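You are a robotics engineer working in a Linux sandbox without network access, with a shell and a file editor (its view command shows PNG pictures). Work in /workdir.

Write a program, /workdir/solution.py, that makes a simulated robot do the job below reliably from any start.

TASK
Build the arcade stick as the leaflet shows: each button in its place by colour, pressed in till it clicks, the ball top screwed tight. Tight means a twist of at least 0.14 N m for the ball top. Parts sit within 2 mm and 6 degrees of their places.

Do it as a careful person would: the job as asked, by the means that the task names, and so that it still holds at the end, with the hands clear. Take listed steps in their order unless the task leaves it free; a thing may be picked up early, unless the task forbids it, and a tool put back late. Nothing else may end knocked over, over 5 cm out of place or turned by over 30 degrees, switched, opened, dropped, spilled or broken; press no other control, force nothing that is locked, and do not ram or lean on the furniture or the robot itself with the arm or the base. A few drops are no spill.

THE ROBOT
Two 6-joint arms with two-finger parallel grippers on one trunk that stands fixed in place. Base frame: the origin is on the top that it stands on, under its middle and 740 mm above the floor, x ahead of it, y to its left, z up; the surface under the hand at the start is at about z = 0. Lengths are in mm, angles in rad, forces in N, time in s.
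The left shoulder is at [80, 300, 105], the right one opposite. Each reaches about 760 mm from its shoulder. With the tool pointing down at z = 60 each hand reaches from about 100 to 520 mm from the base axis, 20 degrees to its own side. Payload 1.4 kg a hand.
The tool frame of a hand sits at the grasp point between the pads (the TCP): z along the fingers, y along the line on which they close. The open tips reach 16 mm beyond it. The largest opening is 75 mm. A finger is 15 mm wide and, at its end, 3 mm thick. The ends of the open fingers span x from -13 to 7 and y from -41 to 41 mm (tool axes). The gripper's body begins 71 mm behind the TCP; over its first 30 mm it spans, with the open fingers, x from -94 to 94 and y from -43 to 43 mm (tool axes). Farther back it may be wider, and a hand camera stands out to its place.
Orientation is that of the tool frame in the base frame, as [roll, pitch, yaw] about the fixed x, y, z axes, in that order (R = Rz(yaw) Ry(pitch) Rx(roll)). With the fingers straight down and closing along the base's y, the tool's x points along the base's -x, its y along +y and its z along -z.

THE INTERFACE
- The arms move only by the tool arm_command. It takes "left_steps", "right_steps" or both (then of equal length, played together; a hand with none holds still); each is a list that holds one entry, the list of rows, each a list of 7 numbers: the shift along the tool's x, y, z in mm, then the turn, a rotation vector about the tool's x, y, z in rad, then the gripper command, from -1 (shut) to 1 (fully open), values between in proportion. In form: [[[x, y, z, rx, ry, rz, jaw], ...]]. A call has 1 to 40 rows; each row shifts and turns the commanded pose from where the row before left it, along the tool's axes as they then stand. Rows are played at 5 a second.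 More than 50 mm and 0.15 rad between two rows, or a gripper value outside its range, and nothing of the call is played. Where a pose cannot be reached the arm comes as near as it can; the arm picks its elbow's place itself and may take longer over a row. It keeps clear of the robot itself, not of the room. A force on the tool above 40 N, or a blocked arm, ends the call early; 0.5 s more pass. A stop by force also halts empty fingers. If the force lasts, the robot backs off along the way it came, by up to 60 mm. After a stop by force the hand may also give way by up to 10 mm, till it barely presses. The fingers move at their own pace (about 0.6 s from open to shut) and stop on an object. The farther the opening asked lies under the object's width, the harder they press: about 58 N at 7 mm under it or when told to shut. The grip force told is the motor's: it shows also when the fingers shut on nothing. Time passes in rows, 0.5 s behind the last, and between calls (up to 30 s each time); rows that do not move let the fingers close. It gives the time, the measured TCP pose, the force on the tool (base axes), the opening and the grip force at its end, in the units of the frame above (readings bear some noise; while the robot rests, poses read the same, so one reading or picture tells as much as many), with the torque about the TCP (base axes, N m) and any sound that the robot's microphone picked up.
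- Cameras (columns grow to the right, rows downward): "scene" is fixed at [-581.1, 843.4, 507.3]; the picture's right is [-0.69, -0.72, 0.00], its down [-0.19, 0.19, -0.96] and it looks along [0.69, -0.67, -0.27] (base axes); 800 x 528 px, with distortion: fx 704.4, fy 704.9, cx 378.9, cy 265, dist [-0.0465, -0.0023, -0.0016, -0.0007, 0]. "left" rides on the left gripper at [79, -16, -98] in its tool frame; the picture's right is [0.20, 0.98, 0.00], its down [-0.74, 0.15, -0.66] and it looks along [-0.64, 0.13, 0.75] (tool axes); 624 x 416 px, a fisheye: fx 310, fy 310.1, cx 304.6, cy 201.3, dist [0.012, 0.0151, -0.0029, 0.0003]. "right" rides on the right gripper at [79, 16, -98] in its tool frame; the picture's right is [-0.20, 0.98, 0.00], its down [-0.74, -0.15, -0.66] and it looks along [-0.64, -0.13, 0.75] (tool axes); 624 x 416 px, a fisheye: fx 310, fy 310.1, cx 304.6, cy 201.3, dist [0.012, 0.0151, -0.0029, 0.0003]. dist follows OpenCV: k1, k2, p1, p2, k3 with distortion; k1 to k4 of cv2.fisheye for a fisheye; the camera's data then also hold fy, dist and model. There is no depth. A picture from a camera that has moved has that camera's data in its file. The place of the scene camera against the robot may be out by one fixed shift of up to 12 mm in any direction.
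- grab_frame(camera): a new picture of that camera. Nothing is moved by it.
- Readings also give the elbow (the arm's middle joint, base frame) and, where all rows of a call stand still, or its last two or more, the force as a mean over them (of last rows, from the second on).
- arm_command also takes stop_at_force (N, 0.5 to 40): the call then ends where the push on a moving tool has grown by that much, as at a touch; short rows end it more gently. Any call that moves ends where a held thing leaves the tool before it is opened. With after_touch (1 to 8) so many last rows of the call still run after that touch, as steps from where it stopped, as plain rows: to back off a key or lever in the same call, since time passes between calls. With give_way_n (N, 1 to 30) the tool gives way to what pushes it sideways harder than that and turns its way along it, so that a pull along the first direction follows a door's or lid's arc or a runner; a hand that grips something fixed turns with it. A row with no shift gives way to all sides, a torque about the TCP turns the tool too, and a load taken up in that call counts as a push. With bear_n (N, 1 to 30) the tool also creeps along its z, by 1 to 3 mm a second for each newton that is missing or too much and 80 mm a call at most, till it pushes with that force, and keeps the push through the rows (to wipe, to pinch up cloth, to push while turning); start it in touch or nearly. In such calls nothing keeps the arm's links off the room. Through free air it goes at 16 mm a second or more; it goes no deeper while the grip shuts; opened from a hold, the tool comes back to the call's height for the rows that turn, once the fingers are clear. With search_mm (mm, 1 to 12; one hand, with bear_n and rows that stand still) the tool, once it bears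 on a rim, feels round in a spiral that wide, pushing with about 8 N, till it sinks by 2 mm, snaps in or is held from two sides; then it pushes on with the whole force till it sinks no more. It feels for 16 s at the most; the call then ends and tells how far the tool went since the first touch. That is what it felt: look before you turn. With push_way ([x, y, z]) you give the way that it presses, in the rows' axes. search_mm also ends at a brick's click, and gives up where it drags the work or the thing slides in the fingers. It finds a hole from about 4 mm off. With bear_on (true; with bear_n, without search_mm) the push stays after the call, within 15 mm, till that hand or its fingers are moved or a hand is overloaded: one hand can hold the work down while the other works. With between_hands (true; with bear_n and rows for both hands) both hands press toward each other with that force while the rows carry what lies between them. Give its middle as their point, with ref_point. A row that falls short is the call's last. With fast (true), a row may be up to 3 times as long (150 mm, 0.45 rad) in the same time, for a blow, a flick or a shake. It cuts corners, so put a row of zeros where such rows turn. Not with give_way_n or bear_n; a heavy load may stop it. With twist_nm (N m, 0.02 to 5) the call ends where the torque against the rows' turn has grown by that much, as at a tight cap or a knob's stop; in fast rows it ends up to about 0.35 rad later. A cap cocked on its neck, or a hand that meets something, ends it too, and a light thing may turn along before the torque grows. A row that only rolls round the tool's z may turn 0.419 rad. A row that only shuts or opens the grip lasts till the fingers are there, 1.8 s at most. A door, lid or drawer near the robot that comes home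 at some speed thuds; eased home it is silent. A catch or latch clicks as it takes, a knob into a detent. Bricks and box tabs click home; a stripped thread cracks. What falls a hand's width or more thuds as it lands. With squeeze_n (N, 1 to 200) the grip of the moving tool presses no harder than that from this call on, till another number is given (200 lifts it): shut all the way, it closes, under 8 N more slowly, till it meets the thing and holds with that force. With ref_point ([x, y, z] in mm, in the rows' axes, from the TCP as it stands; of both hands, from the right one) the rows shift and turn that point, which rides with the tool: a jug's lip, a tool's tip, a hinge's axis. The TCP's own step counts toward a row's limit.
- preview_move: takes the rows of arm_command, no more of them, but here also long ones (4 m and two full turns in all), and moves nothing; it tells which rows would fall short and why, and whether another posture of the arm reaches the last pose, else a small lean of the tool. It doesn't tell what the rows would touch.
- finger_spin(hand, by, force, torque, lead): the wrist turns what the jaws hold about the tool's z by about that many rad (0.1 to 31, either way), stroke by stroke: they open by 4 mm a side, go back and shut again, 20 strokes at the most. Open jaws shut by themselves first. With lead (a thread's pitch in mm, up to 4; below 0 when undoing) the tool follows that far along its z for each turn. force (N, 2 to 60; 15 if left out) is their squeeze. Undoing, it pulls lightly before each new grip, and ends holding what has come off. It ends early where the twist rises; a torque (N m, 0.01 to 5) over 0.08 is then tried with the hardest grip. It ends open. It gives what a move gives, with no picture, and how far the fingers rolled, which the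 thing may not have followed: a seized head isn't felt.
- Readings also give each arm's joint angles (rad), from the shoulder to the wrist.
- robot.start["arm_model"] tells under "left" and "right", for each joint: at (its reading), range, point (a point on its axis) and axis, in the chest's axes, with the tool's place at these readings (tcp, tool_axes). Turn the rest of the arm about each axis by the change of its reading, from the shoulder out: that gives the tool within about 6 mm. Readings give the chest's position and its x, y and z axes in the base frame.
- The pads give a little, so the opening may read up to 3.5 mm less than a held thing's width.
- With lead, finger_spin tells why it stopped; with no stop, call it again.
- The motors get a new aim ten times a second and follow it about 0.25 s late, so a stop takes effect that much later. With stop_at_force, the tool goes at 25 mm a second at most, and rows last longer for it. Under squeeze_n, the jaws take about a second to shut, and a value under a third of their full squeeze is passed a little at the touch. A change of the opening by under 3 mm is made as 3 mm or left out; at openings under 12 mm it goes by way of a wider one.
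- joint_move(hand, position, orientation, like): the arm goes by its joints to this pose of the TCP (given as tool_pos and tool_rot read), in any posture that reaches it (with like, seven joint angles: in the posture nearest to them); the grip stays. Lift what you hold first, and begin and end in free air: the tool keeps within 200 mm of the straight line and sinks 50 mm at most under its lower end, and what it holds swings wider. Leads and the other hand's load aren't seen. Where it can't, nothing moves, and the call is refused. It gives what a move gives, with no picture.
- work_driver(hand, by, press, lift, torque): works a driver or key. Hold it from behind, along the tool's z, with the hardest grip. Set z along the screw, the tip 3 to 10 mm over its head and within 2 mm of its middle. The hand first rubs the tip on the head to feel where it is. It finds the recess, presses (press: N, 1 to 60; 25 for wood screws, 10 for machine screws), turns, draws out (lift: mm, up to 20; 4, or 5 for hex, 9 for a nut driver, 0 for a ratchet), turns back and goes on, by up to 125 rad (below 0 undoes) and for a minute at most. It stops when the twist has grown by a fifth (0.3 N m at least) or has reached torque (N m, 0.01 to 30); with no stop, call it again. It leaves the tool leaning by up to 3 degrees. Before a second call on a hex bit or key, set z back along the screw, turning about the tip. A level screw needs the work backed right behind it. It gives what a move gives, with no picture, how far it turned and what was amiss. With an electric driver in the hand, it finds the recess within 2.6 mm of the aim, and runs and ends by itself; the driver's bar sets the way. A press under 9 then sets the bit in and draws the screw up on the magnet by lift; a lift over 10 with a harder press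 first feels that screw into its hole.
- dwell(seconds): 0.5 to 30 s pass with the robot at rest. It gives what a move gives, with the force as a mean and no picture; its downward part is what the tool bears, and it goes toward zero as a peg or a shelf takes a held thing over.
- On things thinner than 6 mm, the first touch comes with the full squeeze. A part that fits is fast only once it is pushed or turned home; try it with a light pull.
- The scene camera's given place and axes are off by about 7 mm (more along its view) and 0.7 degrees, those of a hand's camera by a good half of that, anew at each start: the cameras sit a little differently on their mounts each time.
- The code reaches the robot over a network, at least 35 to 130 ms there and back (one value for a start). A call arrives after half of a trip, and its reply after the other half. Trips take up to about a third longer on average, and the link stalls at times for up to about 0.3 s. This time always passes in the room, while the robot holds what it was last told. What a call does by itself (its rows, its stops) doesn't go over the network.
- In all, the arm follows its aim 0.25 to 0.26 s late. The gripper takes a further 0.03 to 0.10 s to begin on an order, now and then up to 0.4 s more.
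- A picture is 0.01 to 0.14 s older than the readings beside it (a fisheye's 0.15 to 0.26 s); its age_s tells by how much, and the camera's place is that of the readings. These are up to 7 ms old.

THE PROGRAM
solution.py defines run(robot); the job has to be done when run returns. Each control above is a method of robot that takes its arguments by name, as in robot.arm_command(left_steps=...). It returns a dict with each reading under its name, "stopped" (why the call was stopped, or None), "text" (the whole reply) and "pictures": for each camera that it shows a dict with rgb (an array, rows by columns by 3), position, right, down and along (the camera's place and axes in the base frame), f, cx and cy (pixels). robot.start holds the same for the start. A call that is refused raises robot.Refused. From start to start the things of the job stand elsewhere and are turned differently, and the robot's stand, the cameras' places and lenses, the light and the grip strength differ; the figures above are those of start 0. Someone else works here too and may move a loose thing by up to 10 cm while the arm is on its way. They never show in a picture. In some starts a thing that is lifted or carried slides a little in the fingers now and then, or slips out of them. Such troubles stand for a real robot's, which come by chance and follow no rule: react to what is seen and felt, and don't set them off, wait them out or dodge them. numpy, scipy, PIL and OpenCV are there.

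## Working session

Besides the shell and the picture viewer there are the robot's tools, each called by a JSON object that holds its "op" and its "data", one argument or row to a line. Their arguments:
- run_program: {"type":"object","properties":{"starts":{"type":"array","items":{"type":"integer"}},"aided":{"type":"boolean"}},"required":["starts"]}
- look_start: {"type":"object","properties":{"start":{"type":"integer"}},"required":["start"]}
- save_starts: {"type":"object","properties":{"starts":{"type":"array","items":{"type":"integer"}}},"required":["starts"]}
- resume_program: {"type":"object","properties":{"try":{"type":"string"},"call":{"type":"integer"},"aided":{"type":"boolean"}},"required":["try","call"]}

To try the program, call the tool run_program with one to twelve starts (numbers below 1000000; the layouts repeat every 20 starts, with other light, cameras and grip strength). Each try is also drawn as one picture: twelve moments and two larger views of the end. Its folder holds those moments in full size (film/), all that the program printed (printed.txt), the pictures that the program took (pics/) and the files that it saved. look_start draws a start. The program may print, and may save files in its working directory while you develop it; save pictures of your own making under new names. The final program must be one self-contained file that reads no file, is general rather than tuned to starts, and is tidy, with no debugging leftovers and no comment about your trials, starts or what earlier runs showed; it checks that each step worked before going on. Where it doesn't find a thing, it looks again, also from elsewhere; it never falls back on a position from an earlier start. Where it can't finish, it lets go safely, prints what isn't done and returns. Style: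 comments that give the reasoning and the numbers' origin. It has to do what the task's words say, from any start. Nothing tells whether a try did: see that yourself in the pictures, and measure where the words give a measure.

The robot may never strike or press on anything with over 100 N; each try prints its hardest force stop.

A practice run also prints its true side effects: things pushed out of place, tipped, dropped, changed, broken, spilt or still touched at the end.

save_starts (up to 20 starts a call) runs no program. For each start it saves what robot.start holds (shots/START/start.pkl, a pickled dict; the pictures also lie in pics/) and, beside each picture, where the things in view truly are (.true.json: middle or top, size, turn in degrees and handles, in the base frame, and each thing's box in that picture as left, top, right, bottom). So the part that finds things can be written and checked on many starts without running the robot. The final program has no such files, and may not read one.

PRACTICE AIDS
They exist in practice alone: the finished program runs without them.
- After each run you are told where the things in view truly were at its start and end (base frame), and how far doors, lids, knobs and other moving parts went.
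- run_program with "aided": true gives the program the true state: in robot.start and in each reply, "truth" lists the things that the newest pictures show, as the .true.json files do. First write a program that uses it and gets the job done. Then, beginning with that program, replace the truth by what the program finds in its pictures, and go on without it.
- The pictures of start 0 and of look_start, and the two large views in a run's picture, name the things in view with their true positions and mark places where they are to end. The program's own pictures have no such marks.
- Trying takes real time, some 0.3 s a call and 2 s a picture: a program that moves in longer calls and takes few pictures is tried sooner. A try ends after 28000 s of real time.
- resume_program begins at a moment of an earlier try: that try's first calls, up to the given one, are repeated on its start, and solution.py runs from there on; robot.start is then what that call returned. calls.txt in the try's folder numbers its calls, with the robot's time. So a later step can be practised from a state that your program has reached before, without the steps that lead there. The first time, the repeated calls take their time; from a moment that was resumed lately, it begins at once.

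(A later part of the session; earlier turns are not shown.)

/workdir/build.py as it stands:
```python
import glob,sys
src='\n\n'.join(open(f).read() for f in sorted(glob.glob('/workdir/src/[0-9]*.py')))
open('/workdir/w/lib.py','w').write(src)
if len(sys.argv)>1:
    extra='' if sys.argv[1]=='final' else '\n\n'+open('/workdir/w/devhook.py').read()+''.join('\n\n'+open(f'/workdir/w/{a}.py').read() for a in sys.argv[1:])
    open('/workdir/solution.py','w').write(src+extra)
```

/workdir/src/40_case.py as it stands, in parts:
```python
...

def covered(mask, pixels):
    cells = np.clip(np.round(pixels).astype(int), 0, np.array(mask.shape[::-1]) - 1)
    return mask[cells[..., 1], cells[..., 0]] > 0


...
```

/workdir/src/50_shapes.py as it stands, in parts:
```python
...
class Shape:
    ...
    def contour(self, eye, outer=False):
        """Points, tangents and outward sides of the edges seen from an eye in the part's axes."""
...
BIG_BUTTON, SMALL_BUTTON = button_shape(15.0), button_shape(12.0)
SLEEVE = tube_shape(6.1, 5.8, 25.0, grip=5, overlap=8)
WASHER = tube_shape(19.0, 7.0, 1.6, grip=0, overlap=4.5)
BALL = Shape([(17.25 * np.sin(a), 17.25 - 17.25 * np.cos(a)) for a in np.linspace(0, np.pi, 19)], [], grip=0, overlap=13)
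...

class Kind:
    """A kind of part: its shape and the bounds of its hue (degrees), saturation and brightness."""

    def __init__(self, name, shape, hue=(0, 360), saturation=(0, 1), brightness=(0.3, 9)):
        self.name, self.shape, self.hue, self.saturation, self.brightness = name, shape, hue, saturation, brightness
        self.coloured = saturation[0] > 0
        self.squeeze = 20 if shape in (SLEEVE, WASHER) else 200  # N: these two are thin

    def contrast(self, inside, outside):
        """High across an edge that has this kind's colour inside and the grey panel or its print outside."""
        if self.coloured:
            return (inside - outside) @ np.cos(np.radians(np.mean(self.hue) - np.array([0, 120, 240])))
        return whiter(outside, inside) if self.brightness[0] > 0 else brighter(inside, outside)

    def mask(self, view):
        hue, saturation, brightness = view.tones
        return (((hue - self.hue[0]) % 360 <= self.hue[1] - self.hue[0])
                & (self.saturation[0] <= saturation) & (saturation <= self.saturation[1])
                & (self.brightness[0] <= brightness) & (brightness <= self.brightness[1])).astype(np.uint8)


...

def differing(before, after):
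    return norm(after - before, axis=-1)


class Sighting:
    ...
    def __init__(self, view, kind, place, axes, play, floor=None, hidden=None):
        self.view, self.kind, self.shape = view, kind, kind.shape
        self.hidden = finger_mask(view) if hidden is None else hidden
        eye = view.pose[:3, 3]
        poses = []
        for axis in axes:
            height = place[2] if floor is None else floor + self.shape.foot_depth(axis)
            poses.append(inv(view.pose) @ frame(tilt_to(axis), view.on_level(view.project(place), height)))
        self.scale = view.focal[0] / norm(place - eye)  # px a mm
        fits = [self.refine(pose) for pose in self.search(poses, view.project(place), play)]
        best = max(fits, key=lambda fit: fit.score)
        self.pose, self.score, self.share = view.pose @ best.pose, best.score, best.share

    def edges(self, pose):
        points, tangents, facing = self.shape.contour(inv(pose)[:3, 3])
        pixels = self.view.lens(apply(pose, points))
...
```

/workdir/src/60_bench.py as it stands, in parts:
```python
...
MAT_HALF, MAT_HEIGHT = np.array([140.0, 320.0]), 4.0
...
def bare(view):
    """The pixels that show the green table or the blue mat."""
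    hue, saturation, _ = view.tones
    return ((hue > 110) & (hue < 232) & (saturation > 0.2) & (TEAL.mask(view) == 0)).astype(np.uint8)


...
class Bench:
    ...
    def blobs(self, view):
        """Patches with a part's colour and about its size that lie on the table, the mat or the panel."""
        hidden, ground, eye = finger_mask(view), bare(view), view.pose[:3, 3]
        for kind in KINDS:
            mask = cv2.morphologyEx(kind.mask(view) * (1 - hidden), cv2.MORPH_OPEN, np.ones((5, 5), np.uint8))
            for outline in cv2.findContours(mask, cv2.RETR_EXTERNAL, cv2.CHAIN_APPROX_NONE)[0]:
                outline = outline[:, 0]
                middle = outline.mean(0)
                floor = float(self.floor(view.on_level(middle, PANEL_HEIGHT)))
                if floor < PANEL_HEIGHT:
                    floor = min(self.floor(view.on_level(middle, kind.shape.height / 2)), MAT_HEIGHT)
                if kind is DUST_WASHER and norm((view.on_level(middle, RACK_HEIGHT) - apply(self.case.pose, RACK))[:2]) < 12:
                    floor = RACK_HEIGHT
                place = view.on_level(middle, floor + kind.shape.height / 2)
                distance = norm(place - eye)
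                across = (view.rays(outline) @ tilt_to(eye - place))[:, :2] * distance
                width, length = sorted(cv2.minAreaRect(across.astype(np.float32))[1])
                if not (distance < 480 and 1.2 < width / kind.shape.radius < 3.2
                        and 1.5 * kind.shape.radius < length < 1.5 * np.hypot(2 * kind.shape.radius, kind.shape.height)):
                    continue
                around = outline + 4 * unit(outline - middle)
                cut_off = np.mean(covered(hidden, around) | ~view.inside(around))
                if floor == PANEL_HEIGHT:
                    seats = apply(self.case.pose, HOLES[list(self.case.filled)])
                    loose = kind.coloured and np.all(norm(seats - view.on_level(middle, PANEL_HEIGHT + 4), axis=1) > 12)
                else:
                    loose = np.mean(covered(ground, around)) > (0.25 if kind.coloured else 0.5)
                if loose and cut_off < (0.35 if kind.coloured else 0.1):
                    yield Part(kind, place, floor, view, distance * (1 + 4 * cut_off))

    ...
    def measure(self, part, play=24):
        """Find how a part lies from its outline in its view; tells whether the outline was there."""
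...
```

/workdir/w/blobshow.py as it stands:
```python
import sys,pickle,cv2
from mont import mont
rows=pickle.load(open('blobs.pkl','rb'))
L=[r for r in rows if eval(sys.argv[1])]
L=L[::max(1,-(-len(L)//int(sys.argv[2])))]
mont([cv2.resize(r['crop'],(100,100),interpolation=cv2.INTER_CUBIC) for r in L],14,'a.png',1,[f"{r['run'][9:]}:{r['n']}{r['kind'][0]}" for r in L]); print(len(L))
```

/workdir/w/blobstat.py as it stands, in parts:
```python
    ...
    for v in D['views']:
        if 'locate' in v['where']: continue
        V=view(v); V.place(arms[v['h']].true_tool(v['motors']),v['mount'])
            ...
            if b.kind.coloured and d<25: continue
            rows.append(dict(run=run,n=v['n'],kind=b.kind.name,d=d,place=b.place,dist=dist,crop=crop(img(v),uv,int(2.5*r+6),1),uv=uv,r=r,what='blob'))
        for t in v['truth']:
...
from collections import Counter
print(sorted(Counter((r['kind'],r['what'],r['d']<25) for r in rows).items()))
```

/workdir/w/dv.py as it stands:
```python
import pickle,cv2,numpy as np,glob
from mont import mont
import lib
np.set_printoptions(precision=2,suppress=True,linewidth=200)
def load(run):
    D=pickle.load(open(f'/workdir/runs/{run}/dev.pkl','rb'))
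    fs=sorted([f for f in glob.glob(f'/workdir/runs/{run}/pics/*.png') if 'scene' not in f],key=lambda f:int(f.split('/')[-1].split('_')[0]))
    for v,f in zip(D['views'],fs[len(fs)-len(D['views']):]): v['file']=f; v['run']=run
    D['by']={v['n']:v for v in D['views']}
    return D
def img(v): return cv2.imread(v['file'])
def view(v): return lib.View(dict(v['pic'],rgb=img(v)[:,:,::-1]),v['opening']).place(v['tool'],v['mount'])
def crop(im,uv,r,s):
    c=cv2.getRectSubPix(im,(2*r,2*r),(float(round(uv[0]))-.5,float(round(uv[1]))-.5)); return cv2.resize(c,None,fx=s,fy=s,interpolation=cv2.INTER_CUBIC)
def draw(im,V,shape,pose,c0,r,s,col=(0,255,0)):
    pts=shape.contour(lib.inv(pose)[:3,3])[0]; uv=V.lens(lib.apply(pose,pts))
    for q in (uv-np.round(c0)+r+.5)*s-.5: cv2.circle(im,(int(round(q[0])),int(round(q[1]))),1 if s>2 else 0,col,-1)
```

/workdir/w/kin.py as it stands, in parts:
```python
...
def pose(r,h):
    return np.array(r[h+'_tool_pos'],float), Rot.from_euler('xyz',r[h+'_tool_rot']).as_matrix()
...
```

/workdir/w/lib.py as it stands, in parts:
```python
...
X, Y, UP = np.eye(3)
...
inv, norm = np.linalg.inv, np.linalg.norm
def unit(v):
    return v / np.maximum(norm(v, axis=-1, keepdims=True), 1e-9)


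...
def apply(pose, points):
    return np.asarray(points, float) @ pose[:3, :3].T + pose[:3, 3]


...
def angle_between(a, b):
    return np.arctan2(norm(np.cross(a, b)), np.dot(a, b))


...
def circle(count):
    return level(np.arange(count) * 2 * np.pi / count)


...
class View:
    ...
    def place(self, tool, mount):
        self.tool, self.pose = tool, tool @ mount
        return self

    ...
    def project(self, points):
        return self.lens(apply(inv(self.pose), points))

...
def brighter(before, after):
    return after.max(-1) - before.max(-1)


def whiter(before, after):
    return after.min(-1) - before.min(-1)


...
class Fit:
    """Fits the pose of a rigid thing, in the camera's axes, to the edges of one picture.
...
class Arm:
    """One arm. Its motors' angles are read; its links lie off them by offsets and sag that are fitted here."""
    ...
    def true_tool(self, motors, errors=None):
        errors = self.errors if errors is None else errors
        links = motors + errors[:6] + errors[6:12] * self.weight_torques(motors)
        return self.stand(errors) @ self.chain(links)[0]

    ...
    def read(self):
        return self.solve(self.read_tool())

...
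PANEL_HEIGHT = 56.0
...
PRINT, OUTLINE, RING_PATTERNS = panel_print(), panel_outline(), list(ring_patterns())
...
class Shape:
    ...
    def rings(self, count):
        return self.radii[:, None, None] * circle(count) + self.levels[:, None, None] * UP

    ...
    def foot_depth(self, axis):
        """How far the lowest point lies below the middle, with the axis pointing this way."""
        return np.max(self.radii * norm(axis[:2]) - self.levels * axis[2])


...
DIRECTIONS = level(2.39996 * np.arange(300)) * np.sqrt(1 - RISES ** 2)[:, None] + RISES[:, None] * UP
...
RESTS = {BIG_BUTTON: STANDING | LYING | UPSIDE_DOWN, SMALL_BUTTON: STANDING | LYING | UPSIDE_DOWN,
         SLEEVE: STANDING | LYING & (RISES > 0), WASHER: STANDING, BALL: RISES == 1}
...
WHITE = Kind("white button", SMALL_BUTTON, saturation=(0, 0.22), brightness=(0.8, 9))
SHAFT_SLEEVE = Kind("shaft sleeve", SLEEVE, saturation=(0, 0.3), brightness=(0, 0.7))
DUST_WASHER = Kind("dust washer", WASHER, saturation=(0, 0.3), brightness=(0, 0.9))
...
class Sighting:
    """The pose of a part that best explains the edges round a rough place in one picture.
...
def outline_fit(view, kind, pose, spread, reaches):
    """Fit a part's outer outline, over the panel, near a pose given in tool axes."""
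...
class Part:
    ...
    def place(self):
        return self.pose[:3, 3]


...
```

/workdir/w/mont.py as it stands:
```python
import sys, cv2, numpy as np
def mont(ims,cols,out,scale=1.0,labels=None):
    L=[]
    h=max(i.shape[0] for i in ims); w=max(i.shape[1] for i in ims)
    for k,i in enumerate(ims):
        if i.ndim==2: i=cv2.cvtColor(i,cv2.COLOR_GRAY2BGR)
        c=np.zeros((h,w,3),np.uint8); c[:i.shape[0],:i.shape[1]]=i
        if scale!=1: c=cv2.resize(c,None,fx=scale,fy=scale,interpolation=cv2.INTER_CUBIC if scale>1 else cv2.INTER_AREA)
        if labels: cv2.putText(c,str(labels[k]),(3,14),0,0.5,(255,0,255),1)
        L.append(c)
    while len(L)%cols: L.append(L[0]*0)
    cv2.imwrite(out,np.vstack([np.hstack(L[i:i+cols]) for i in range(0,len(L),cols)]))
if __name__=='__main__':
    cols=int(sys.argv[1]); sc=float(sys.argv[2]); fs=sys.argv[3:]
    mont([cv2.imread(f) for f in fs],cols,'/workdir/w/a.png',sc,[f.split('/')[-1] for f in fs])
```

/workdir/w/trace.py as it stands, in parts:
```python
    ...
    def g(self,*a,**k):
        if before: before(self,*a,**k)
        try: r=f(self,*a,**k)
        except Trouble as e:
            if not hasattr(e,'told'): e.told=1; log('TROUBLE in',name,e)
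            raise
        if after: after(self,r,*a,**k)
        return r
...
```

View /workdir/w/a.png

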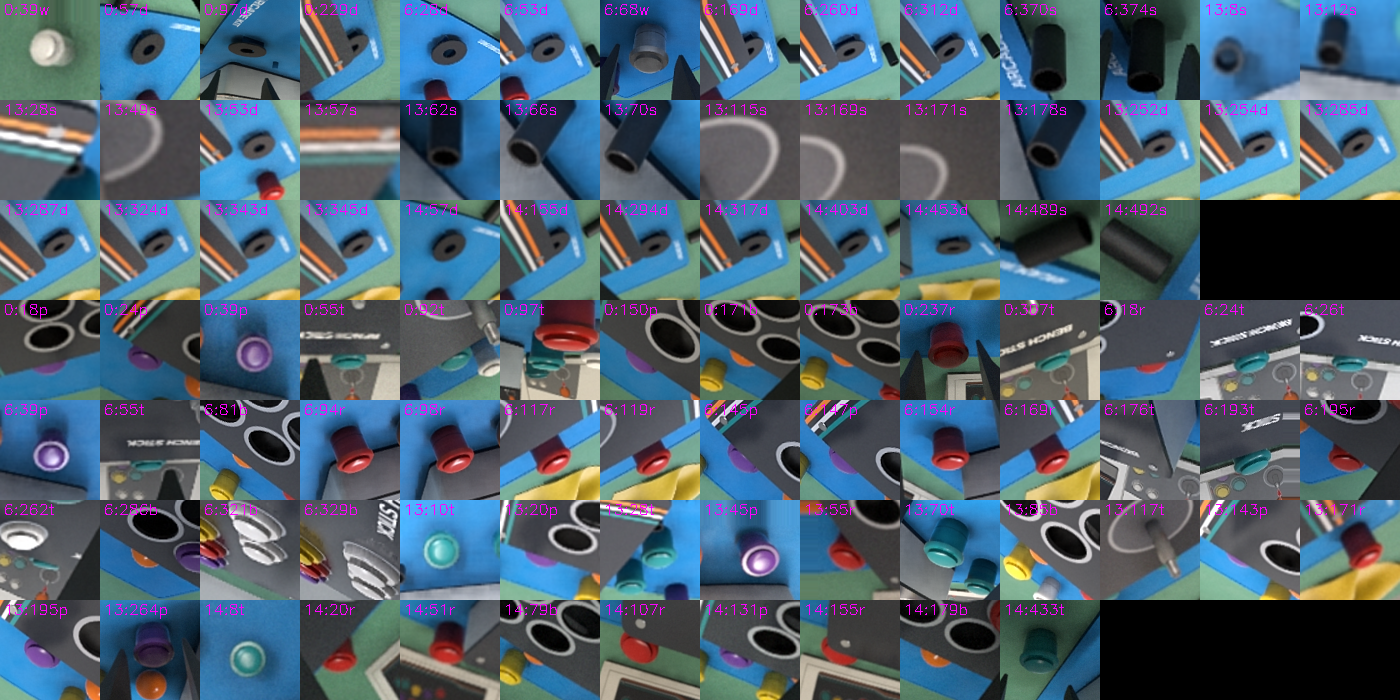

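```bash
cd /workdir/w && cat > pix.py <<'E'
import sys,pickle
from dv import *
from lib import *
# pixel statistics inside the true silhouettes of standing parts, from fitted sightings
out={}
for run in sys.argv[1:]:
    D=load(run)
    class R: start=D['start']
    arms={h:Arm(R,h) for h in('left','right')}
    for h in arms: arms[h].errors=D['errors'][h]
    rows=[r for r in pickle.load(open('blobs.pkl','rb')) if r['run']==run and r['d']<12 and r['kind'][0] in 'sdw']
    for K in (WHITE,SHAFT_SLEEVE,DUST_WASHER):
        L=[r for r in rows if r['kind']==K.name]; L=L[::max(1,len(L)//12)]; S=[]
        for r in L:
            v=D['by'][r['n']]; V=view(v); V.place(arms[v['h']].true_tool(v['motors']),v['mount'])
            s=Sighting(V,K,r['place'],DIRECTIONS[RESTS[K.shape]],12)
            if s.share<0.7: continue
            m=np.zeros(V.rgb.shape[:2],np.uint8)
            cv2.fillConvexPoly(m,cv2.convexHull(np.round(V.project(apply(s.pose,K.shape.rings(16).reshape(-1,3)))).astype(np.int32)),1)
            if K is DUST_WASHER: cv2.fillConvexPoly(m,cv2.convexHull(np.round(V.project(apply(s.pose,7*circle(16)))).astype(np.int32)),0)
            m=cv2.erode(m,np.ones((3,3),np.uint8))>0
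            h,sa,b=V.tones
            S.append([r['dist'],*np.percentile(sa[m],[50,80]),*np.percentile(b[m],[20,50,80])])
        S=np.array(S); print(run[4:],K.name[:6],len(S),'min',S.min(0),'max',S.max(0))
E
python3 pix.py 011_start0 011_start6 011_start13 011_start14
```

```text
start0 white  6 min [146.4    0.09   0.14   0.77   0.99   1.17] max [434.84   0.16   0.41   0.9    1.44   1.96]
start0 shaft  14 min [357.57   0.06   0.09   0.29   0.4    0.49] max [447.03   0.08   0.14   0.36   0.56   0.74]
start0 dust w 14 min [351.55   0.04   0.08   0.42   0.43   0.44] max [450.58   0.1    0.16   0.84   0.86   0.89]
start6 white  10 min [138.91   0.03   0.1    0.66   0.84   1.  ] max [415.32   0.35   0.54   0.88   1.16   1.82]
start6 shaft  16 min [130.26   0.07   0.1    0.07   0.12   0.14] max [433.08   0.22   0.31   0.27   0.34   0.53]
start6 dust w 18 min [121.14   0.03   0.05   0.23   0.24   0.27] max [389.79   0.56   0.56   1.44   1.56   1.73]
start13 white  9 min [155.74   0.03   0.19   0.62   0.75   0.83] max [453.6    0.16   0.42   0.96   1.49   1.9 ]
start13 shaft  9 min [115.35   0.22   0.3    0.12   0.17   0.2 ] max [362.45   0.48   0.56   0.47   0.61   0.72]
start13 dust w 16 min [309.37   0.03   0.05   0.46   0.47   0.5 ] max [417.8    0.08   0.21   0.81   0.84   0.88]
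start14 white  4 min [149.96   0.05   0.3    0.61   0.73   0.89] max [300.18   0.12   0.39   0.9    1.41   1.93]
start14 shaft  14 min [160.31   0.04   0.06   0.11   0.19   0.36] max [449.6    0.05   0.15   0.33   0.54   0.63]
start14 dust w 12 min [364.73   0.02   0.08   0.45   0.47   0.51] max [440.02   0.04   0.23   0.79   0.81   0.83]
```

```bash
cd /workdir && python3 - <<'E'
import re
p='src/50_shapes.py'; s=open(p).read()
a=s.index('class Kind:'); b=s.index('def differing')
s=s[:a]+'''# The bounds of a colour's hue (degrees), saturation and brightness.
Tone = namedtuple("Tone", "hue saturation brightness", defaults=[(0.3, 9)])
ANY_HUE, GREENS, BLUES = (0, 360), (100, 195), (190, 245)
GREY = (0, 0.15)  # a camera's colour cast stays under this saturation, and the palest green of the table over it


def tinted(view, tones):
    """The pixels that have one of these colours."""
    hue, saturation, brightness = view.tones
    return np.any([((hue - tone.hue[0]) % 360 <= tone.hue[1] - tone.hue[0])
                   & (tone.saturation[0] <= saturation) & (saturation <= tone.saturation[1])
                   & (tone.brightness[0] <= brightness) & (brightness <= tone.brightness[1])
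                   for tone in tones], 0).astype(np.uint8)


class Kind:
    """A kind of part: its shape and its colours."""

    def __init__(self, name, shape, *tones):
        self.name, self.shape, self.tones = name, shape, tones
        self.coloured = tones[0].saturation != GREY
        self.squeeze = 20 if shape in (SLEEVE, WASHER) else 200  # N: these two are thin

    def contrast(self, inside, outside):
        """High across an edge that has this kind's colour inside and the grey panel or its print outside."""
        hue, _, brightness = self.tones[0]
        if self.coloured:
            return (inside - outside) @ np.cos(np.radians(np.mean(hue) - np.array([0, 120, 240])))
        return whiter(outside, inside) if brightness[0] > 0 else brighter(inside, outside)

    def mask(self, view):
        return tinted(view, self.tones)


TEAL = Kind("teal button", BIG_BUTTON, Tone((168, 194), (0.45, 1)))
YELLOW = Kind("yellow button", BIG_BUTTON, Tone((38, 68), (0.45, 1)))
RED = Kind("red button", BIG_BUTTON, Tone((-20, 12), (0.45, 1)))
PURPLE = Kind("purple button", BIG_BUTTON, Tone((246, 300), (0.3, 1)))
BALL_TOP = Kind("ball top", BALL, Tone((13, 37), (0.5, 1)))
# The colourless parts mirror the blue of the mat where they stand on it.
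WHITE = Kind("white button", SMALL_BUTTON, Tone(ANY_HUE, GREY, (0.7, 9)), Tone(BLUES, (0, 0.3), (0.7, 9)))
SHAFT_SLEEVE = Kind("shaft sleeve", SLEEVE, Tone(ANY_HUE, GREY, (0, 0.7)), Tone(BLUES, (0, 0.5), (0, 0.7)))
DUST_WASHER = Kind("dust washer", WASHER, Tone(ANY_HUE, GREY, (0, 1)), Tone(BLUES, (0, 0.3), (0, 1)))
KINDS = [TEAL, YELLOW, RED, PURPLE, BALL_TOP, WHITE, DUST_WASHER, SHAFT_SLEEVE]


'''+s[b:]
s=s.replace('''        self.pose, self.score, self.share = view.pose @ best.pose, best.score, best.share
''','''        self.pose, self.score, self.share = view.pose @ best.pose, best.score, best.share
        inside = silhouette(view, apply(self.pose, self.shape.rings(16))) > self.hidden
        self.fill = np.sum(kind.mask(view)[inside]) / max(inside.sum(), 1)
''')
open(p,'w').write(s)
p='src/40_case.py'; s=open(p).read()
s=s.replace('''def covered(mask''','''def silhouette(view, points):
    """The pixels that a convex body with these points on it covers."""
    hull = cv2.convexHull(np.round(view.project(np.reshape(points, (-1, 3)))).astype(np.int32))
    return cv2.fillConvexPoly(np.zeros(view.rgb.shape[:2], np.uint8), hull, 1)


def covered(mask''')
open(p,'w').write(s)
p='src/60_bench.py'; s=open(p).read()
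s=s.replace('''    hue, saturation, _ = view.tones
    return ((hue > 110) & (hue < 232) & (saturation > 0.2) & (TEAL.mask(view) == 0)).astype(np.uint8)
''','''    ground = tinted(view, [Tone(GREENS, (GREY[1], 1), (0, 9)), Tone(BLUES, (0.3, 1), (0, 9))])
    return (ground > TEAL.mask(view) | SHAFT_SLEEVE.mask(view)).astype(np.uint8)
''')
open(p,'w').write(s)
E
python3 build.py; cd w; python3 - <<'E'
s=open('blobstat.py').read()
s=s.replace("""            rows.append(dict(run=run,n=v['n'],kind=b.kind.name,d=d,""","""            pl=b.place.copy(); B.measure(b,12); g=Sighting.last; b.pose[:3,3]=pl
            rows.append(dict(score=g.score,share=g.share,fill=g.fill,tilt=np.degrees(angle_between(g.pose[:3,2],UP)),run=run,n=v['n'],kind=b.kind.name,d=d,""")
s=s.replace("rows=[]","""rows=[]
_S=Sighting.__init__
def _S2(s,*a,**k): _S(s,*a,**k); Sighting.last=s
Sighting.__init__=_S2""").replace("if 'locate' in v['where']: continue","if 'locate' in v['where'] or v['n']>340 and 'survey' in v['where']: continue").replace("'blobs.pkl'","f'blobs_{sys.argv[1]}.pkl'").replace("print(sorted","0 and print(sorted")
open('blobstat.py','w').write(s)
E
cat > bs.sh <<'E'
export OMP_NUM_THREADS=1 OPENBLAS_NUM_THREADS=1
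rm -f blobs_*.pkl
python3 blobstat.py 011_start0 011_start6 & python3 blobstat.py 011_start13 011_start14; wait
python3 - <<'F'
import pickle,glob,numpy as np
np.set_printoptions(precision=2,suppress=True,linewidth=200)
rows=sum([pickle.load(open(f,'rb')) for f in sorted(glob.glob('blobs_*.pkl'))],[]); pickle.dump(rows,open('blobs.pkl','wb'))
for k in sorted({r['kind'] for r in rows}):
    print(k,'miss',sum(r['kind']==k and r['what']=='miss' for r in rows))
    for t in (True,False):
        L=np.array([[r['score'],r['share'],r['fill']] for r in rows if r['kind']==k and r['what']=='blob' and (r['d']<20)==t])
        if len(L): print('  ',t,len(L),*[np.percentile(L[:,i],[0,10,50] if t else [50,90,100]) for i in range(3)])
F
E
time sh bs.sh
```

```text
ball top miss 48
dust washer miss 37
   True 67 [49.8 71.4 79.8] [0.72 0.85 0.91] [0.63 0.67 0.72]
   False 2 [10.7  13.66 14.4 ] [0.48 0.5  0.5 ] [0.76 0.83 0.85]
purple button miss 43
   False 1 [49.2 49.2 49.2] [0.82 0.82 0.82] [0.61 0.61 0.61]
red button miss 50
   False 4 [56.6 58.8 59.4] [0.75 0.75 0.75] [0.5  0.67 0.74]
shaft sleeve miss 32
   True 79 [19.8 34.8 45.8] [0.6  0.76 0.87] [0.46 0.51 0.66]
   False 99 [13.8 27.  52.8] [0.55 0.69 0.95] [0.26 0.6  0.94]
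teal button miss 71
   False 1 [48. 48. 48.] [0.64 0.64 0.64] [0.47 0.47 0.47]
white button miss 7
   True 83 [10.8  23.88 62.  ] [0.46 0.56 0.75] [0.46 0.58 0.76]
   False 32 [19.7  44.24 56.6 ] [0.57 0.64 0.71] [0.7  0.85 0.94]
yellow button miss 2
real	0m44.186s
user	1m21.614s
sys	0m0.372s
```

```bash
cd /workdir/w && sed -i "s/{r\['kind'\]\[0\]}\"/{r['kind'][0]}{r.get('score',0):.0f}\"/" blobshow.py && python3 blobshow.py "r['what']=='blob' and r['d']>=20 and r['score']>22 and r['fill']>0.35" 28 && cp a.png b.png && python3 blobshow.py "r['what']=='blob' and r['d']<20 and (r['score']<30 or r['share']<0.66)" 28 && cp a.png c.png && python3 blobshow.py "r['what']=='miss' and r['kind'][0] in 'sw'" 42 && python3 -c "
import cv2,numpy as np
cv2.imwrite('a.png',np.vstack([cv2.imread(f+'.png') for f in 'bca']))"
```

```text
28
25
39
```

View /workdir/w/a.png

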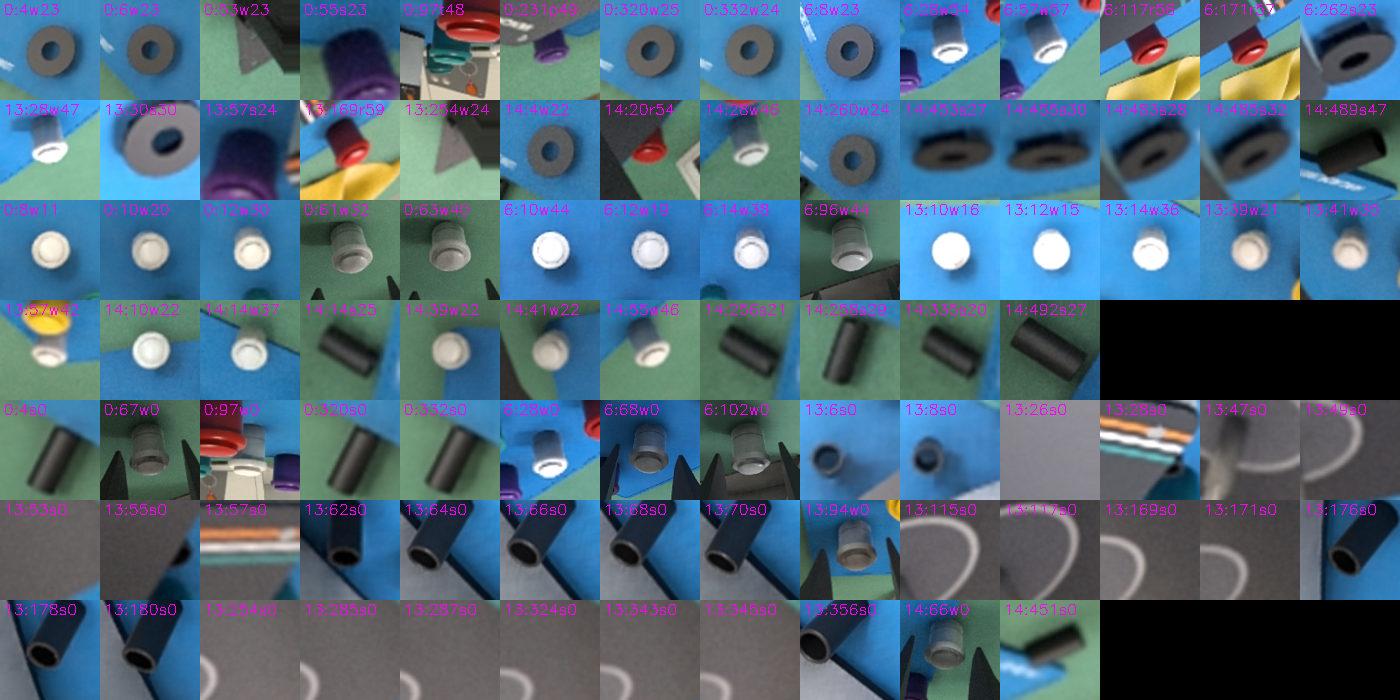

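```bash
cd /workdir && python3 - <<'E'
p='src/50_shapes.py'; s=open(p).read()
s=s.replace('''        self.pose, self.score, self.share = view.pose @ best.pose, best.score, best.share
        inside = silhouette(view, apply(self.pose, self.shape.rings(16))) > self.hidden
        self.fill = np.sum(kind.mask(view)[inside]) / max(inside.sum(), 1)

    def edges(self, pose):
        points, tangents, facing = self.shape.contour(inv(pose)[:3, 3])
''','''        self.pose, self.score = view.pose @ best.pose, best.score
        self.share = Fit(view, lambda pose: self.edges(pose, True), best.pose, [0.3] * 3 + [0.01] * 3, (2,)).share
        inside = silhouette(view, apply(self.pose, self.shape.rings(16)))
        around = cv2.dilate(inside, np.ones((11, 11))) > cv2.dilate(inside, np.ones((5, 5)))
        mask = kind.mask(view)
        self.fill = sum(sign * mask[zone > self.hidden].sum() / max(np.sum(zone > self.hidden), 1)
                        for sign, zone in ((1, inside), (-1.0, around)))

    def edges(self, pose, outer=False):
        points, tangents, facing = self.shape.contour(inv(pose)[:3, 3], outer)
''')
s=s.replace("BALL_TOP, WHITE, DUST_WASHER, SHAFT_SLEEVE]","BALL_TOP, DUST_WASHER, WHITE, SHAFT_SLEEVE]")
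open(p,'w').write(s)
p='src/60_bench.py'; s=open(p).read()
s=s.replace('''        for kind in KINDS:
            mask = cv2.morphologyEx(kind.mask(view) * (1 - hidden), cv2.MORPH_OPEN, np.ones((5, 5), np.uint8))
''','''        top = OUTLINE[0] + 3 * OUTLINE[1]
        box = silhouette(view, apply(self.case.pose, [top, top - (PANEL_HEIGHT - MAT_HEIGHT) * UP]))
        for kind in KINDS:
            mask = (kind.mask(view) > (hidden if kind.coloured else hidden | box)).astype(np.uint8)
            mask = cv2.morphologyEx(mask, cv2.MORPH_OPEN, np.ones((5, 5), np.uint8))
''')
s=s.replace("np.mean(covered(ground, around)) > (0.25 if kind.coloured else 0.5)","np.mean(covered(ground, around)) > 0.25")
open(p,'w').write(s)
E
python3 build.py; cd w; sh bs.sh; python3 - <<'E'
import pickle,numpy as np
rows=pickle.load(open('/workdir/w/blobs.pkl','rb'))
for r in rows:
    if r['what']=='blob' and r['kind'][0] in 'sdw':
        ok=r['share']>0.65 and r['fill']>0.35
        if ok!=(r['d']<30): print(r['run'][9:],r['n'],r['kind'][:5],ok,np.round([r['d'],r['dist'],r['score']]),np.round([r['share'],r['fill']],2),np.round(r['place']))
E
```

```text
ball top miss 48
dust washer miss 37
   True 67 [49.8 71.4 79.8] [0.65 0.72 0.84] [0.63 0.67 0.72]
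   False 3 [12.   13.92 14.4 ] [0.38 0.62 0.68] [0.18 0.19 0.19]
purple button miss 43
   False 1 [49.2 49.2 49.2] [0.84 0.84 0.84] [0.61 0.61 0.61]
red button miss 50
   False 4 [56.6 58.8 59.4] [0.97 0.99 1.  ] [0.5  0.67 0.74]
shaft sleeve miss 23
   True 85 [19.8  34.88 45.8 ] [0.63 0.81 0.94] [0.46 0.51 0.66]
   False 143 [15.8 29.8 52.8] [0.58 0.76 1.  ] [0.17 0.59 0.84]
teal button miss 71
   False 1 [48. 48. 48.] [0.63 0.63 0.63] [0.37 0.37 0.37]
white button miss 5
   True 85 [10.8  25.36 61.  ] [0.46 0.74 0.88] [0.41 0.56 0.76]
   False 42 [19.9  30.24 56.6 ] [0.52 0.65 0.8 ] [0.49 0.71 0.79]
yellow button miss 2
0 8 white False [  2. 345.  11.] [0.51 0.9 ] [387. 242.  20.]
0 28 shaft True [365. 351.  22.] [0.67 0.44] [ 289. -197.   16.]
0 49 shaft True [ 61. 414.  30.] [0.78 0.56] [242. 196.  16.]
0 61 white False [  0. 152.  32.] [0.63 0.73] [ 547. -372.   16.]
6 30 dust  False [  2. 324.  67.] [0.65 0.75] [247. 306.  12.]
6 41 shaft True [958. 437.  30.] [0.75 0.47] [ 554. -534.   12.]
6 102 white False [ 16. 153.  33.] [0.56 0.71] [ 566. -180.   16.]
6 260 shaft True [ 78. 325.  26.] [0.68 0.63] [245. 292.  16.]
13 28 shaft True [348. 349.  27.] [0.71 0.42] [ 286. -143.   16.]
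13 39 white False [  8. 357.  21.] [0.46 0.81] [ 417. -241.   20.]
13 49 shaft True [101. 434.  32.] [0.81 0.78] [237. 254.  16.]
13 55 shaft True [ 91. 319.  12.] [0.66 0.71] [412. 225.  16.]
14 10 white False [  8. 338.  22.] [0.5  0.91] [343. 297.  20.]
14 39 white False [ 11. 361.  22.] [0.47 0.9 ] [ 422. -320.   20.]
14 41 white False [ 10. 373.  22.] [0.59 0.9 ] [ 423. -319.   20.]
14 49 shaft True [ 58. 428.  34.] [0.83 0.74] [188. 197.  16.]
14 66 shaft True [233. 170.  21.] [0.67 0.69] [367. 302.  12.]
14 155 shaft True [ 62. 346.  15.] [0.85 0.58] [182. 185.  16.]
14 256 shaft False [  2. 450.  21.] [0.63 0.62] [142. 236.  12.]
14 294 shaft True [ 65. 333.  24.] [0.72 0.65] [187. 187.  16.]
14 315 shaft True [ 64. 331.  21.] [0.71 0.43] [187. 188.  16.]
14 453 shaft True [ 65. 354.  27.] [0.77 0.45] [184. 183.  16.]
14 468 shaft True [ 69. 407.  23.] [0.69 0.62] [187. 182.  16.]
14 483 shaft True [ 68. 411.  25.] [0.73 0.71] [188. 183.  16.]
14 485 shaft True [ 70. 404.  31.] [0.74 0.59] [187. 181.  16.]
```

```bash
cd /workdir/w && cat > rad.py <<'E'
import sys,pickle
from dv import *
from lib import *
from collections import defaultdict
A=defaultdict(list)
for run in sys.argv[1:]:
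    D=load(run); last=None; got=0
    for r in D['rec']:
        if r['what']=='measure': last=r; got=0; continue
        got+=1
        if got!=2 or r['true'] is None: continue
        v=D['by'][r['n']]; tc=inv(r['case'])@v['tool']
        true=apply(inv(tc),r['true']); eye=v['mount'][:3,3]
        K=[k for k in KINDS if k.name==r['kind']][0]
        f=outline_fit(view(v),K,r['held'],[6,6,6,.01,.01,.01],(4,3,2,2)); free=(v['mount']@f.pose)[:3,3]
        raw=(inv(last['tool'])@last['raw'])[:3,3]
        ray=unit(last['raw'][:3,3]-apply(last['tool'],eye)); fl=(last['floor']+K.shape.foot_depth(last['pose'][:3,2])-apply(last['tool'],eye)[2])/ray[2]
        d=norm(true-eye); perp=np.cross(Y,unit(true-eye))
        A[r['kind']].append([norm(raw-eye)-d,fl-d,norm(free-eye)-d,(raw-true)@perp,(free-true)@perp])
for k,L in A.items():
    L=np.array(L); print(k.ljust(14),len(L),'size/floor/inhand depth, perp raw/inhand: mean',L.mean(0),'sd',L.std(0))
E
python3 rad.py 011_start0 011_start6 011_start13 011_start14
```

```text
white button   8 size/floor/inhand depth, perp raw/inhand: mean [-1.04 -0.21 -1.62  0.71 -0.44] sd [1.71 3.08 1.92 0.61 0.34]
teal button    8 size/floor/inhand depth, perp raw/inhand: mean [-1.5  -0.31 -1.86  1.03 -0.33] sd [0.78 2.44 1.82 0.88 0.28]
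yellow button  8 size/floor/inhand depth, perp raw/inhand: mean [-1.78 -1.41 -2.4   0.76 -0.25] sd [0.53 2.1  0.57 0.54 0.4 ]
red button     8 size/floor/inhand depth, perp raw/inhand: mean [-1.22 -0.42 -1.62  0.72 -0.2 ] sd [1.16 1.33 0.61 0.53 0.23]
purple button  7 size/floor/inhand depth, perp raw/inhand: mean [-2.15  1.45 -1.42  0.57  0.23] sd [1.06 2.94 0.83 0.67 0.87]
shaft sleeve   1 size/floor/inhand depth, perp raw/inhand: mean [-3.23  2.39 -1.57  0.44 -0.57] sd [0. 0. 0. 0. 0.]
dust washer    1 size/floor/inhand depth, perp raw/inhand: mean [-2.67 -2.05 -0.15  2.08 -0.2 ] sd [0. 0. 0. 0. 0.]
```

```bash
cd /workdir && python3 - <<'E'
import pickle,numpy as np
for r in ('011_start6','011_start13'):
    D=pickle.load(open(f'runs/{r}/dev.pkl','rb'))
    for c in D['calls'][-3:]:
        print(r,c[0],len(c[2].get('right_steps',[[]])[0]),[l for l in c[3]['text'].split('\n') if not l.startswith(('left','chest','right_m','right_g','right_w','right_e','right_tool_r'))])
print(D['start']['arm_model']['right']['range'])
E
cat w/mock.py | head -112
```

```text
011_start6 490 20 ['time: 762.9', 'right_tool_pos: [111.6, -444.6, 191.7]', 'right_joint angles: [-1.408, -0.461, 0.0, 1.894, 1.564, 1.182, -1.056]', "right joints allow a turn about the tool's z of: [0.0, 0.0]", 'the right forearm leant on something, up to 36 N', 'stops so far: 1', 'stopped in row 12 (right hand): the arm was blocked (forearm on something outside); the commanded pose is now the measured one']
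011_start6 491 30 ['time: 764.3', 'right_tool_pos: [111.6, -444.7, 191.5]', 'right_joint angles: [-1.408, -0.459, 0.0, 1.894, 1.562, 1.182, -1.054]', 'right hand out of reach, approached as far as the arm can: row 1 (row 1: joint 4 at its end (1 is at the shoulder); short by 10.0 mm and 0.105 rad)', "right joints allow a turn about the tool's z of: [0.0, 0.0]", 'the right forearm leant on something, up to 4 N', 'stops so far: 1']
011_start6 492 8 ['time: 765.1', 'right_tool_pos: [111.6, -444.7, 191.5]', 'right_joint angles: [-1.408, -0.459, 0.0, 1.894, 1.562, 1.182, -1.054]', 'right hand out of reach, approached as far as the arm can: row 1 (row 1: joint 4 at its end (1 is at the shoulder); short by 21.0 mm and 0.035 rad)', "right joints allow a turn about the tool's z of: [0.0, 0.0]", 'the right forearm leant on something, up to 4 N', 'stops so far: 1']
011_start13 377 17 ['time: 555.2', 'right_tool_pos: [418.5, -524.5, 83.4]', 'right_joint angles: [-0.569, 0.384, 0.0, 1.538, 0.819, 1.527, -0.077]', "right joints allow a turn about the tool's z of: [2.094, -1.92]", 'the right forearm leant on something, up to 20 N', 'stops so far: 1', 'stopped in row 3 (right hand): the arm was blocked (forearm on something outside); the commanded pose is now the measured one']
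011_start13 378 7 ['time: 556.2', 'right_tool_pos: [416.2, -522.8, 96.2]', 'right_joint angles: [-0.567, 0.384, 0.0, 1.484, 0.89, 1.531, -0.077]', "right joints allow a turn about the tool's z of: [2.094, -1.92]", 'the right forearm leant on something, up to 16 N', 'stops so far: 2', 'stopped in row 3 (right hand): the arm was blocked; the commanded pose is now the measured one']
011_start13 379 8 ['time: 557.2', 'right_tool_pos: [416.6, -522.8, 109.9]', 'right_joint angles: [-0.565, 0.384, 0.0, 1.429, 0.946, 1.532, -0.077]', "right joints allow a turn about the tool's z of: [2.094, -1.92]", 'the right forearm leant on something, up to 10 N', 'stops so far: 3', 'stopped in row 3 (right hand): the arm was blocked; the commanded pose is now the measured one']
[[-2.58309, 3.01942], [-1.53589, 2.05949], [0.0, 0.0], [0.03491, 3.05433], [-1.53589, 1.53589], [0.03491, 3.10669], [-2.05949, 2.05949]]
"""crude offline stand-in: python3 mock.py START [option ...]"""
import sys,os,types,time,numpy as np,cv2,cam
cv2.setNumThreads(1)
import lib as L
from lib import frame,rot,apply,inv,norm,unit,UP,X,Y,level,circle,tilt_to
COL={'teal':(25,130,135),'yellow':(215,175,35),'red':(190,45,40),'purple':(110,65,150),'white':(215,215,210),'sleeve':(28,28,28),'washer':(48,46,48),'ball':(215,110,35)}
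SH={'white':L.SMALL_BUTTON,'sleeve':L.SLEEVE,'washer':L.WASHER,'ball':L.BALL}
def texture():
    s=8; t=np.full((190*s,290*s,3),68,np.uint8); P=lambda p:(int(((p[1]+145)*s-.5)*16),int(((p[0]+95)*s-.5)*16))
    def disc(p,r,c): cv2.circle(t,P(p),int(r*s*16),c,-1,cv2.LINE_AA,4)
    for h,r in zip(L.HOLES,L.HOLE_RADII): disc(h,r+3.2,(200,)*3); disc(h,r,(8,)*3)
    disc(L.SHAFT,27.3,(200,)*3); disc(L.SHAFT,25,(100,100,110))
    for a,b in zip(L.WHITE_STRIPE,L.WHITE_STRIPE[1:]): cv2.line(t,P(a),P(b),(200,)*3,25,cv2.LINE_AA,4)
    return (cv2.GaussianBlur((t/255).astype(np.float32)**2.2,(0,0),2.5)**(1/2.2)*255).astype(np.uint8)
class Refused(Exception): pass
class Mock:
    Refused=Refused
    def __init__(s,n,opts):
        s.rng=r=np.random.default_rng(n); s.s0=cam.start(n%20); T=cam.truth(n%20); s.tex=texture(); s.t=0; s.opts=opts; s.k=0
        g=lambda w:[np.array(t['centre'],float) for t in T if w in t['name']]
        s.case=g('case')[0]; s.case[2]=56; s.leaf=(g('leaflet')+[s.case+[275,0,0]])[0]*[1,1,0]-[96,0,0]; s.parts=[]
        for t in T:
            for c in COL:
                if c in t['name'].split(): s.parts.append(types.SimpleNamespace(c=c,name=t['name'],shape=SH.get(c,L.BIG_BUTTON),pose=frame(rot(np.radians(t['tilt'])*level(np.radians(t['yaw']))),t['centre']),at=None,done=0))
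        for c,k in dict(teal=2,yellow=2,red=2,purple=2,white=2,sleeve=1,washer=1,ball=1).items():
            if sum(p.c==c for p in s.parts)<k:
                off={'sleeve':[-154,170,-50],'washer':[-105,220,-44]}.get(c,[-100,-270,-36]); print('missing',c)
                s.parts.append(types.SimpleNamespace(c=c,name={'sleeve':'shaft sleeve','washer':'dust washer'}.get(c,c+' button'),shape=SH.get(c,L.BIG_BUTTON),pose=frame(rot(1.57*Y*(c=='sleeve')),s.case+off),at=None,done=0))
        for p in s.parts:
            if 'lying' in opts and p.c not in('washer','ball'): p.pose[:3,:3]=rot(r.choice([1.57,1.57,3.14])*level(r.uniform(0,7))); s.rest(p)
        s.arms={}
        for h in('left','right'):
            a=L.Arm(types.SimpleNamespace(start=s.s0),h); a.find_mount(s.s0['pictures'][h])
            a.errors=r.normal(size=18)*np.r_[.008,.01,.02,.04,.04,.04,0,.0003,.001,.002,.005,0,7,3,2,.004,.008,0]; a.cmd=a.read_tool(); a.q=a.read(); a.w=75.; a.load=None; a.F=0; a.M=0; a.sq=200; s.arms[h]=a
        s.start=dict(s.s0,truth=s.truth())
        v=L.View(s.s0['pictures']['left'],75); s.rays={h:L.View(s.s0['pictures'][h],75).rays(np.stack(np.meshgrid(np.arange(624),np.arange(416)),-1)).astype(np.float32) for h in s.arms}
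    def truth(s): return [dict(name=p.name,centre=p.pose[:3,3].round(1).tolist(),tilt=round(np.degrees(L.angle_between(p.pose[:3,2],UP)))) for p in s.parts]+[dict(name='case',centre=list(s.case),yaw=-90),dict(name='leaflet',centre=list(s.leaf+[96,0,0]))]
    def floor(s,p): d=np.abs(p-s.case)[:2]; return 56 if np.all(d<[95,145]) else 4 if np.all(d<[140,320]) else 0
    def rest(s,p):
        z=p.pose[:3,2]
        if p.c!='ball': z=UP*np.sign(z[2]) if abs(z[2])>.8 or p.c=='washer' else unit(z*[1,1,0])
        p.pose=frame(tilt_to(z),np.r_[p.pose[:2,3],s.floor(p.pose[:3,3])+p.shape.foot_depth(z)])
    def reply(s,text='',stopped=None):
        r=dict(stopped=stopped,text='time\n'+text if text else 'time',time=round(s.t,1),truth=s.truth())
        for h,a in s.arms.items():
            T=a.chain(a.q)[0]; r.update({h+'_tool_pos':T[:3,3].round(1).tolist(),h+'_tool_rot':L.Rotation.from_matrix(T[:3,:3]).as_euler('xyz').round(3).tolist(),h+'_gripper_width':round(a.w,1),h+'_wrist_force':[0,0,round(a.F,1)],h+'_moment':[0,0,a.M],h+'_grasp_force':0})
        return r
    def arm_command(s,left_steps=None,right_steps=None,squeeze_n=None):
        a=s.arms['left' if left_steps else 'right']; rows=np.array((left_steps or right_steps)[0]); text=''; s.t+=.2*len(rows)+.6; a.sq=squeeze_n or a.sq
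        assert 1<=len(rows)<=40 and np.isfinite(rows).all()
        if norm(rows[:,:3],axis=1).max()>50 or norm(rows[:,3:6],axis=1).max()>.15: print('!!ROW TOO LONG'); raise Refused('row too long')
        noise=s.rng.normal(size=6)*[.0008,.0005,.0005,.001,.001,.001]
        for row in rows:
            T0=a.true_tool(a.q); a.cmd=a.cmd@L.twist(row); q=a.solve(a.cmd)
            if a.slack(q)<-.03: text='out of reach'; a.cmd=a.chain(a.q)[0]; break
            T=a.true_tool(q+noise); w=(row[6]+1)*37.5; up=0; p=a.load; tip=apply(T,[-2.5,0,15.5]); a.M=0
            if p and p.at is None:
                f=apply(T@a.held,p.shape.foot*np.sign((T@a.held)[2,2]))-s.case; ok=abs((T@a.held)[2,2])>.98
                if norm((f-L.SHAFT)[:2])<8 and f[2]>20: up=(35-(2.5 if p.c=='ball' else 9.5)*(ok and (norm((f-L.SHAFT)[:2])<(1.3 if p.c=='ball' else 2.2) or a.inside)))-f[2]; a.inside=f[2]+max(up,0)<34
                elif np.all(np.abs(f[:2])<[95,145]): up=-f[2]-24*(ok and (norm((f-L.HOLES)[:,:2],axis=1).min()<1.7 or a.inside)); a.inside=f[2]+max(up,0)<-1
                if 'slip' in s.opts and f[2]>30 and s.rng.random()<.02:
                    p.pose=frame(rot(s.rng.normal(size=3)*2),p.pose[:3,3]); s.rest(p); a.load=None; a.w=0; a.cmd=a.chain(a.q)[0]; return s.reply(stopped='the held thing left the tool')
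            for b in s.parts:
                if a.w<3 and isinstance(b.at,int) and norm((tip-b.pose[:3,3])[:2])<10:
                    up=65-tip[2]
                    if up>7 and not b.done: b.done=1; text='heard: snap'
            a.F=max(up,0)*1.6; a.q=a.motors_for(L.shifted(T,max(up,0)*UP)); T=a.true_tool(a.q)
            if p and p.at is None: p.pose=T@a.held
            if p and p.at=='shaft':
                p.pose[2,3]=max(99,p.pose[2,3]+(T[:3,:3]@T0[:3,:3].T)[1,0]/6.28); a.M=.05+(p.pose[2,3]==99)*a.sq*.016; p.done=p.done or a.M>.3
            if p and w>a.w+1:
                a.load=None; f=p.pose[:3,3]-s.case
                if p.at is None and a.inside:
                    if 'button' in p.name: p.at=int(norm((f-L.HOLES)[:,:2],axis=1).argmin()); p.pose=frame(place=s.case+L.HOLES[p.at]-7.5*UP)
                    else: p.at='shaft'; p.pose=frame(place=s.case+L.SHAFT+{'ball':49,'sleeve':13,'washer':1.2}[p.c]*UP); p.done=p.c!='ball'
                elif p.at is None: s.rest(p)
            if not a.load:
                for b in s.parts:
                    g=apply(inv(T)@b.pose,b.shape.grip*UP*(b.c!='sleeve'))
                    if w<2*b.shape.radius<a.w and abs(g[0]+2.5)<12 and abs(g[1])<a.w/2-b.shape.radius+1 and -10<g[2]<18:
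                        a.load=b; a.held=L.gripped(inv(T)@b.pose) if b.c!='ball' else frame((inv(T)@b.pose)[:3,:3],g*[1,0,1]); a.inside=False
                a.w=2*a.load.shape.radius-.4 if a.load else w
        return s.reply(text)
    def grab_frame(s,camera):
        a=s.arms[camera]; pic=dict(s.s0['pictures'][camera]); v=L.View(pic,a.w).place(a.true_tool(a.q),a.mount); e=v.pose[:3,3]
        R=s.rays[camera]@v.pose[:3,:3].T.astype(np.float32); dz=np.minimum(R[...,2:],-1e-3); at=lambda z:(e-s.case).astype(np.float32)+R*np.float32(z-e[2])/dz
        im=np.empty((416,624,3),np.uint8); im[:]=(85,135,100); g=at(0); im[(g[...,0]+s.case[0]>730)|(np.abs(g[...,1]-50)>650)]=(170,168,160); im[norm(g[...,:2]-[-15,476],axis=-1)<90]=COL['yellow']
        im[np.all(np.abs(at(4)[...,:2])<[140,320],-1)]=(35,110,175)
        def poly(P,c,hull=False):
            if not hull: P=np.vstack([np.linspace(p,q,12) for p,q in zip(P,np.roll(P,-1,0))])
            if (apply(inv(v.pose),P)[:,2]<0).all(): return
            px=(v.project(P)*16).astype(np.int32); cv2.fillPoly(im,[cv2.convexHull(px) if hull else px],tuple(map(float,c)),cv2.LINE_8,4)
        poly(s.leaf+np.array([[0,-210,0],[0,210,0],[96,210,265],[96,-210,265]]),(200,192,175))
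        def box():
            C=np.array([[1,1,0],[1,-1,0],[-1,-1,0],[-1,1,0]])*[95,145,0]+s.case
            for p,q in zip(C,np.roll(C,-1,0)): poly(np.array([p,q,q-52*UP,p-52*UP]),(75,90,105))
            g=at(56); m=np.all(np.abs(g[...,:2])<[95,145],-1); im[m]=cv2.remap(s.tex,(g[...,1]+145)*8-.5,(g[...,0]+95)*8-.5,cv2.INTER_LINEAR,borderMode=1)[m]
        def part(p):
            d=norm(p.pose[:3,3]-e); G=p.shape.rings(48); G=G*(1-.45*d/310/np.array([p.shape.radius]*2+[p.shape.height/2])); G=apply(p.pose,G)
            if isinstance(p.at,int): G[...,2]=np.maximum(G[...,2],56)
            for k in sorted(range(len(G)-1),key=lambda k:-norm(G[k:k+2].mean((0,1))-e)): poly(G[k:k+2].reshape(-1,3),np.array(COL[p.c])*(1 if p.c=='ball' else [.8,.8,.8,.9,1,.85,.7,1,1][k]),True)
            if p.c=='washer': poly(apply(p.pose,7*circle(30)+.8*UP),(35,110,175) if p.pose[2,3]<40 else (75,75,75),True)
        P=sorted(s.parts,key=lambda p:-norm(p.pose[:3,3]-e))
        [part(p) for p in P if p.pose[2,3]<45]; box(); [part(p) for p in P if p.pose[2,3]>=45]
        im[L.finger_mask(v,0)>0]=45
        im=cv2.GaussianBlur((im/255).astype(np.float32)**2.2,(0,0),.7)**(1/2.2)*255; pic['rgb']=np.clip(im+s.rng.normal(size=(416,624,1))*2,0,255).astype(np.uint8)
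        s.k+=1; cv2.imwrite(f'pics/{s.k:03d}_{camera}.png',pic['rgb'][...,::-1])
        return dict(s.reply(),pictures={camera:pic})
if __name__=='__main__':
    n=int(sys.argv[1]); d=f'/workdir/runs/m{n}'; os.system(f'rm -rf {d}; mkdir -p {d}/pics'); os.chdir(d); m=Mock(n,sys.argv[2:]); G={}
    exec(compile(open('/workdir/solution.py').read(),'/workdir/solution.py','exec'),G); t=time.time(); G['run'](m)
    print('MOCK',n,'undone',[(p.c,p.at) for p in m.parts if not p.done],f'sim {m.t:.0f}s pics {m.k} cpu {time.time()-t:.0f}s')
```

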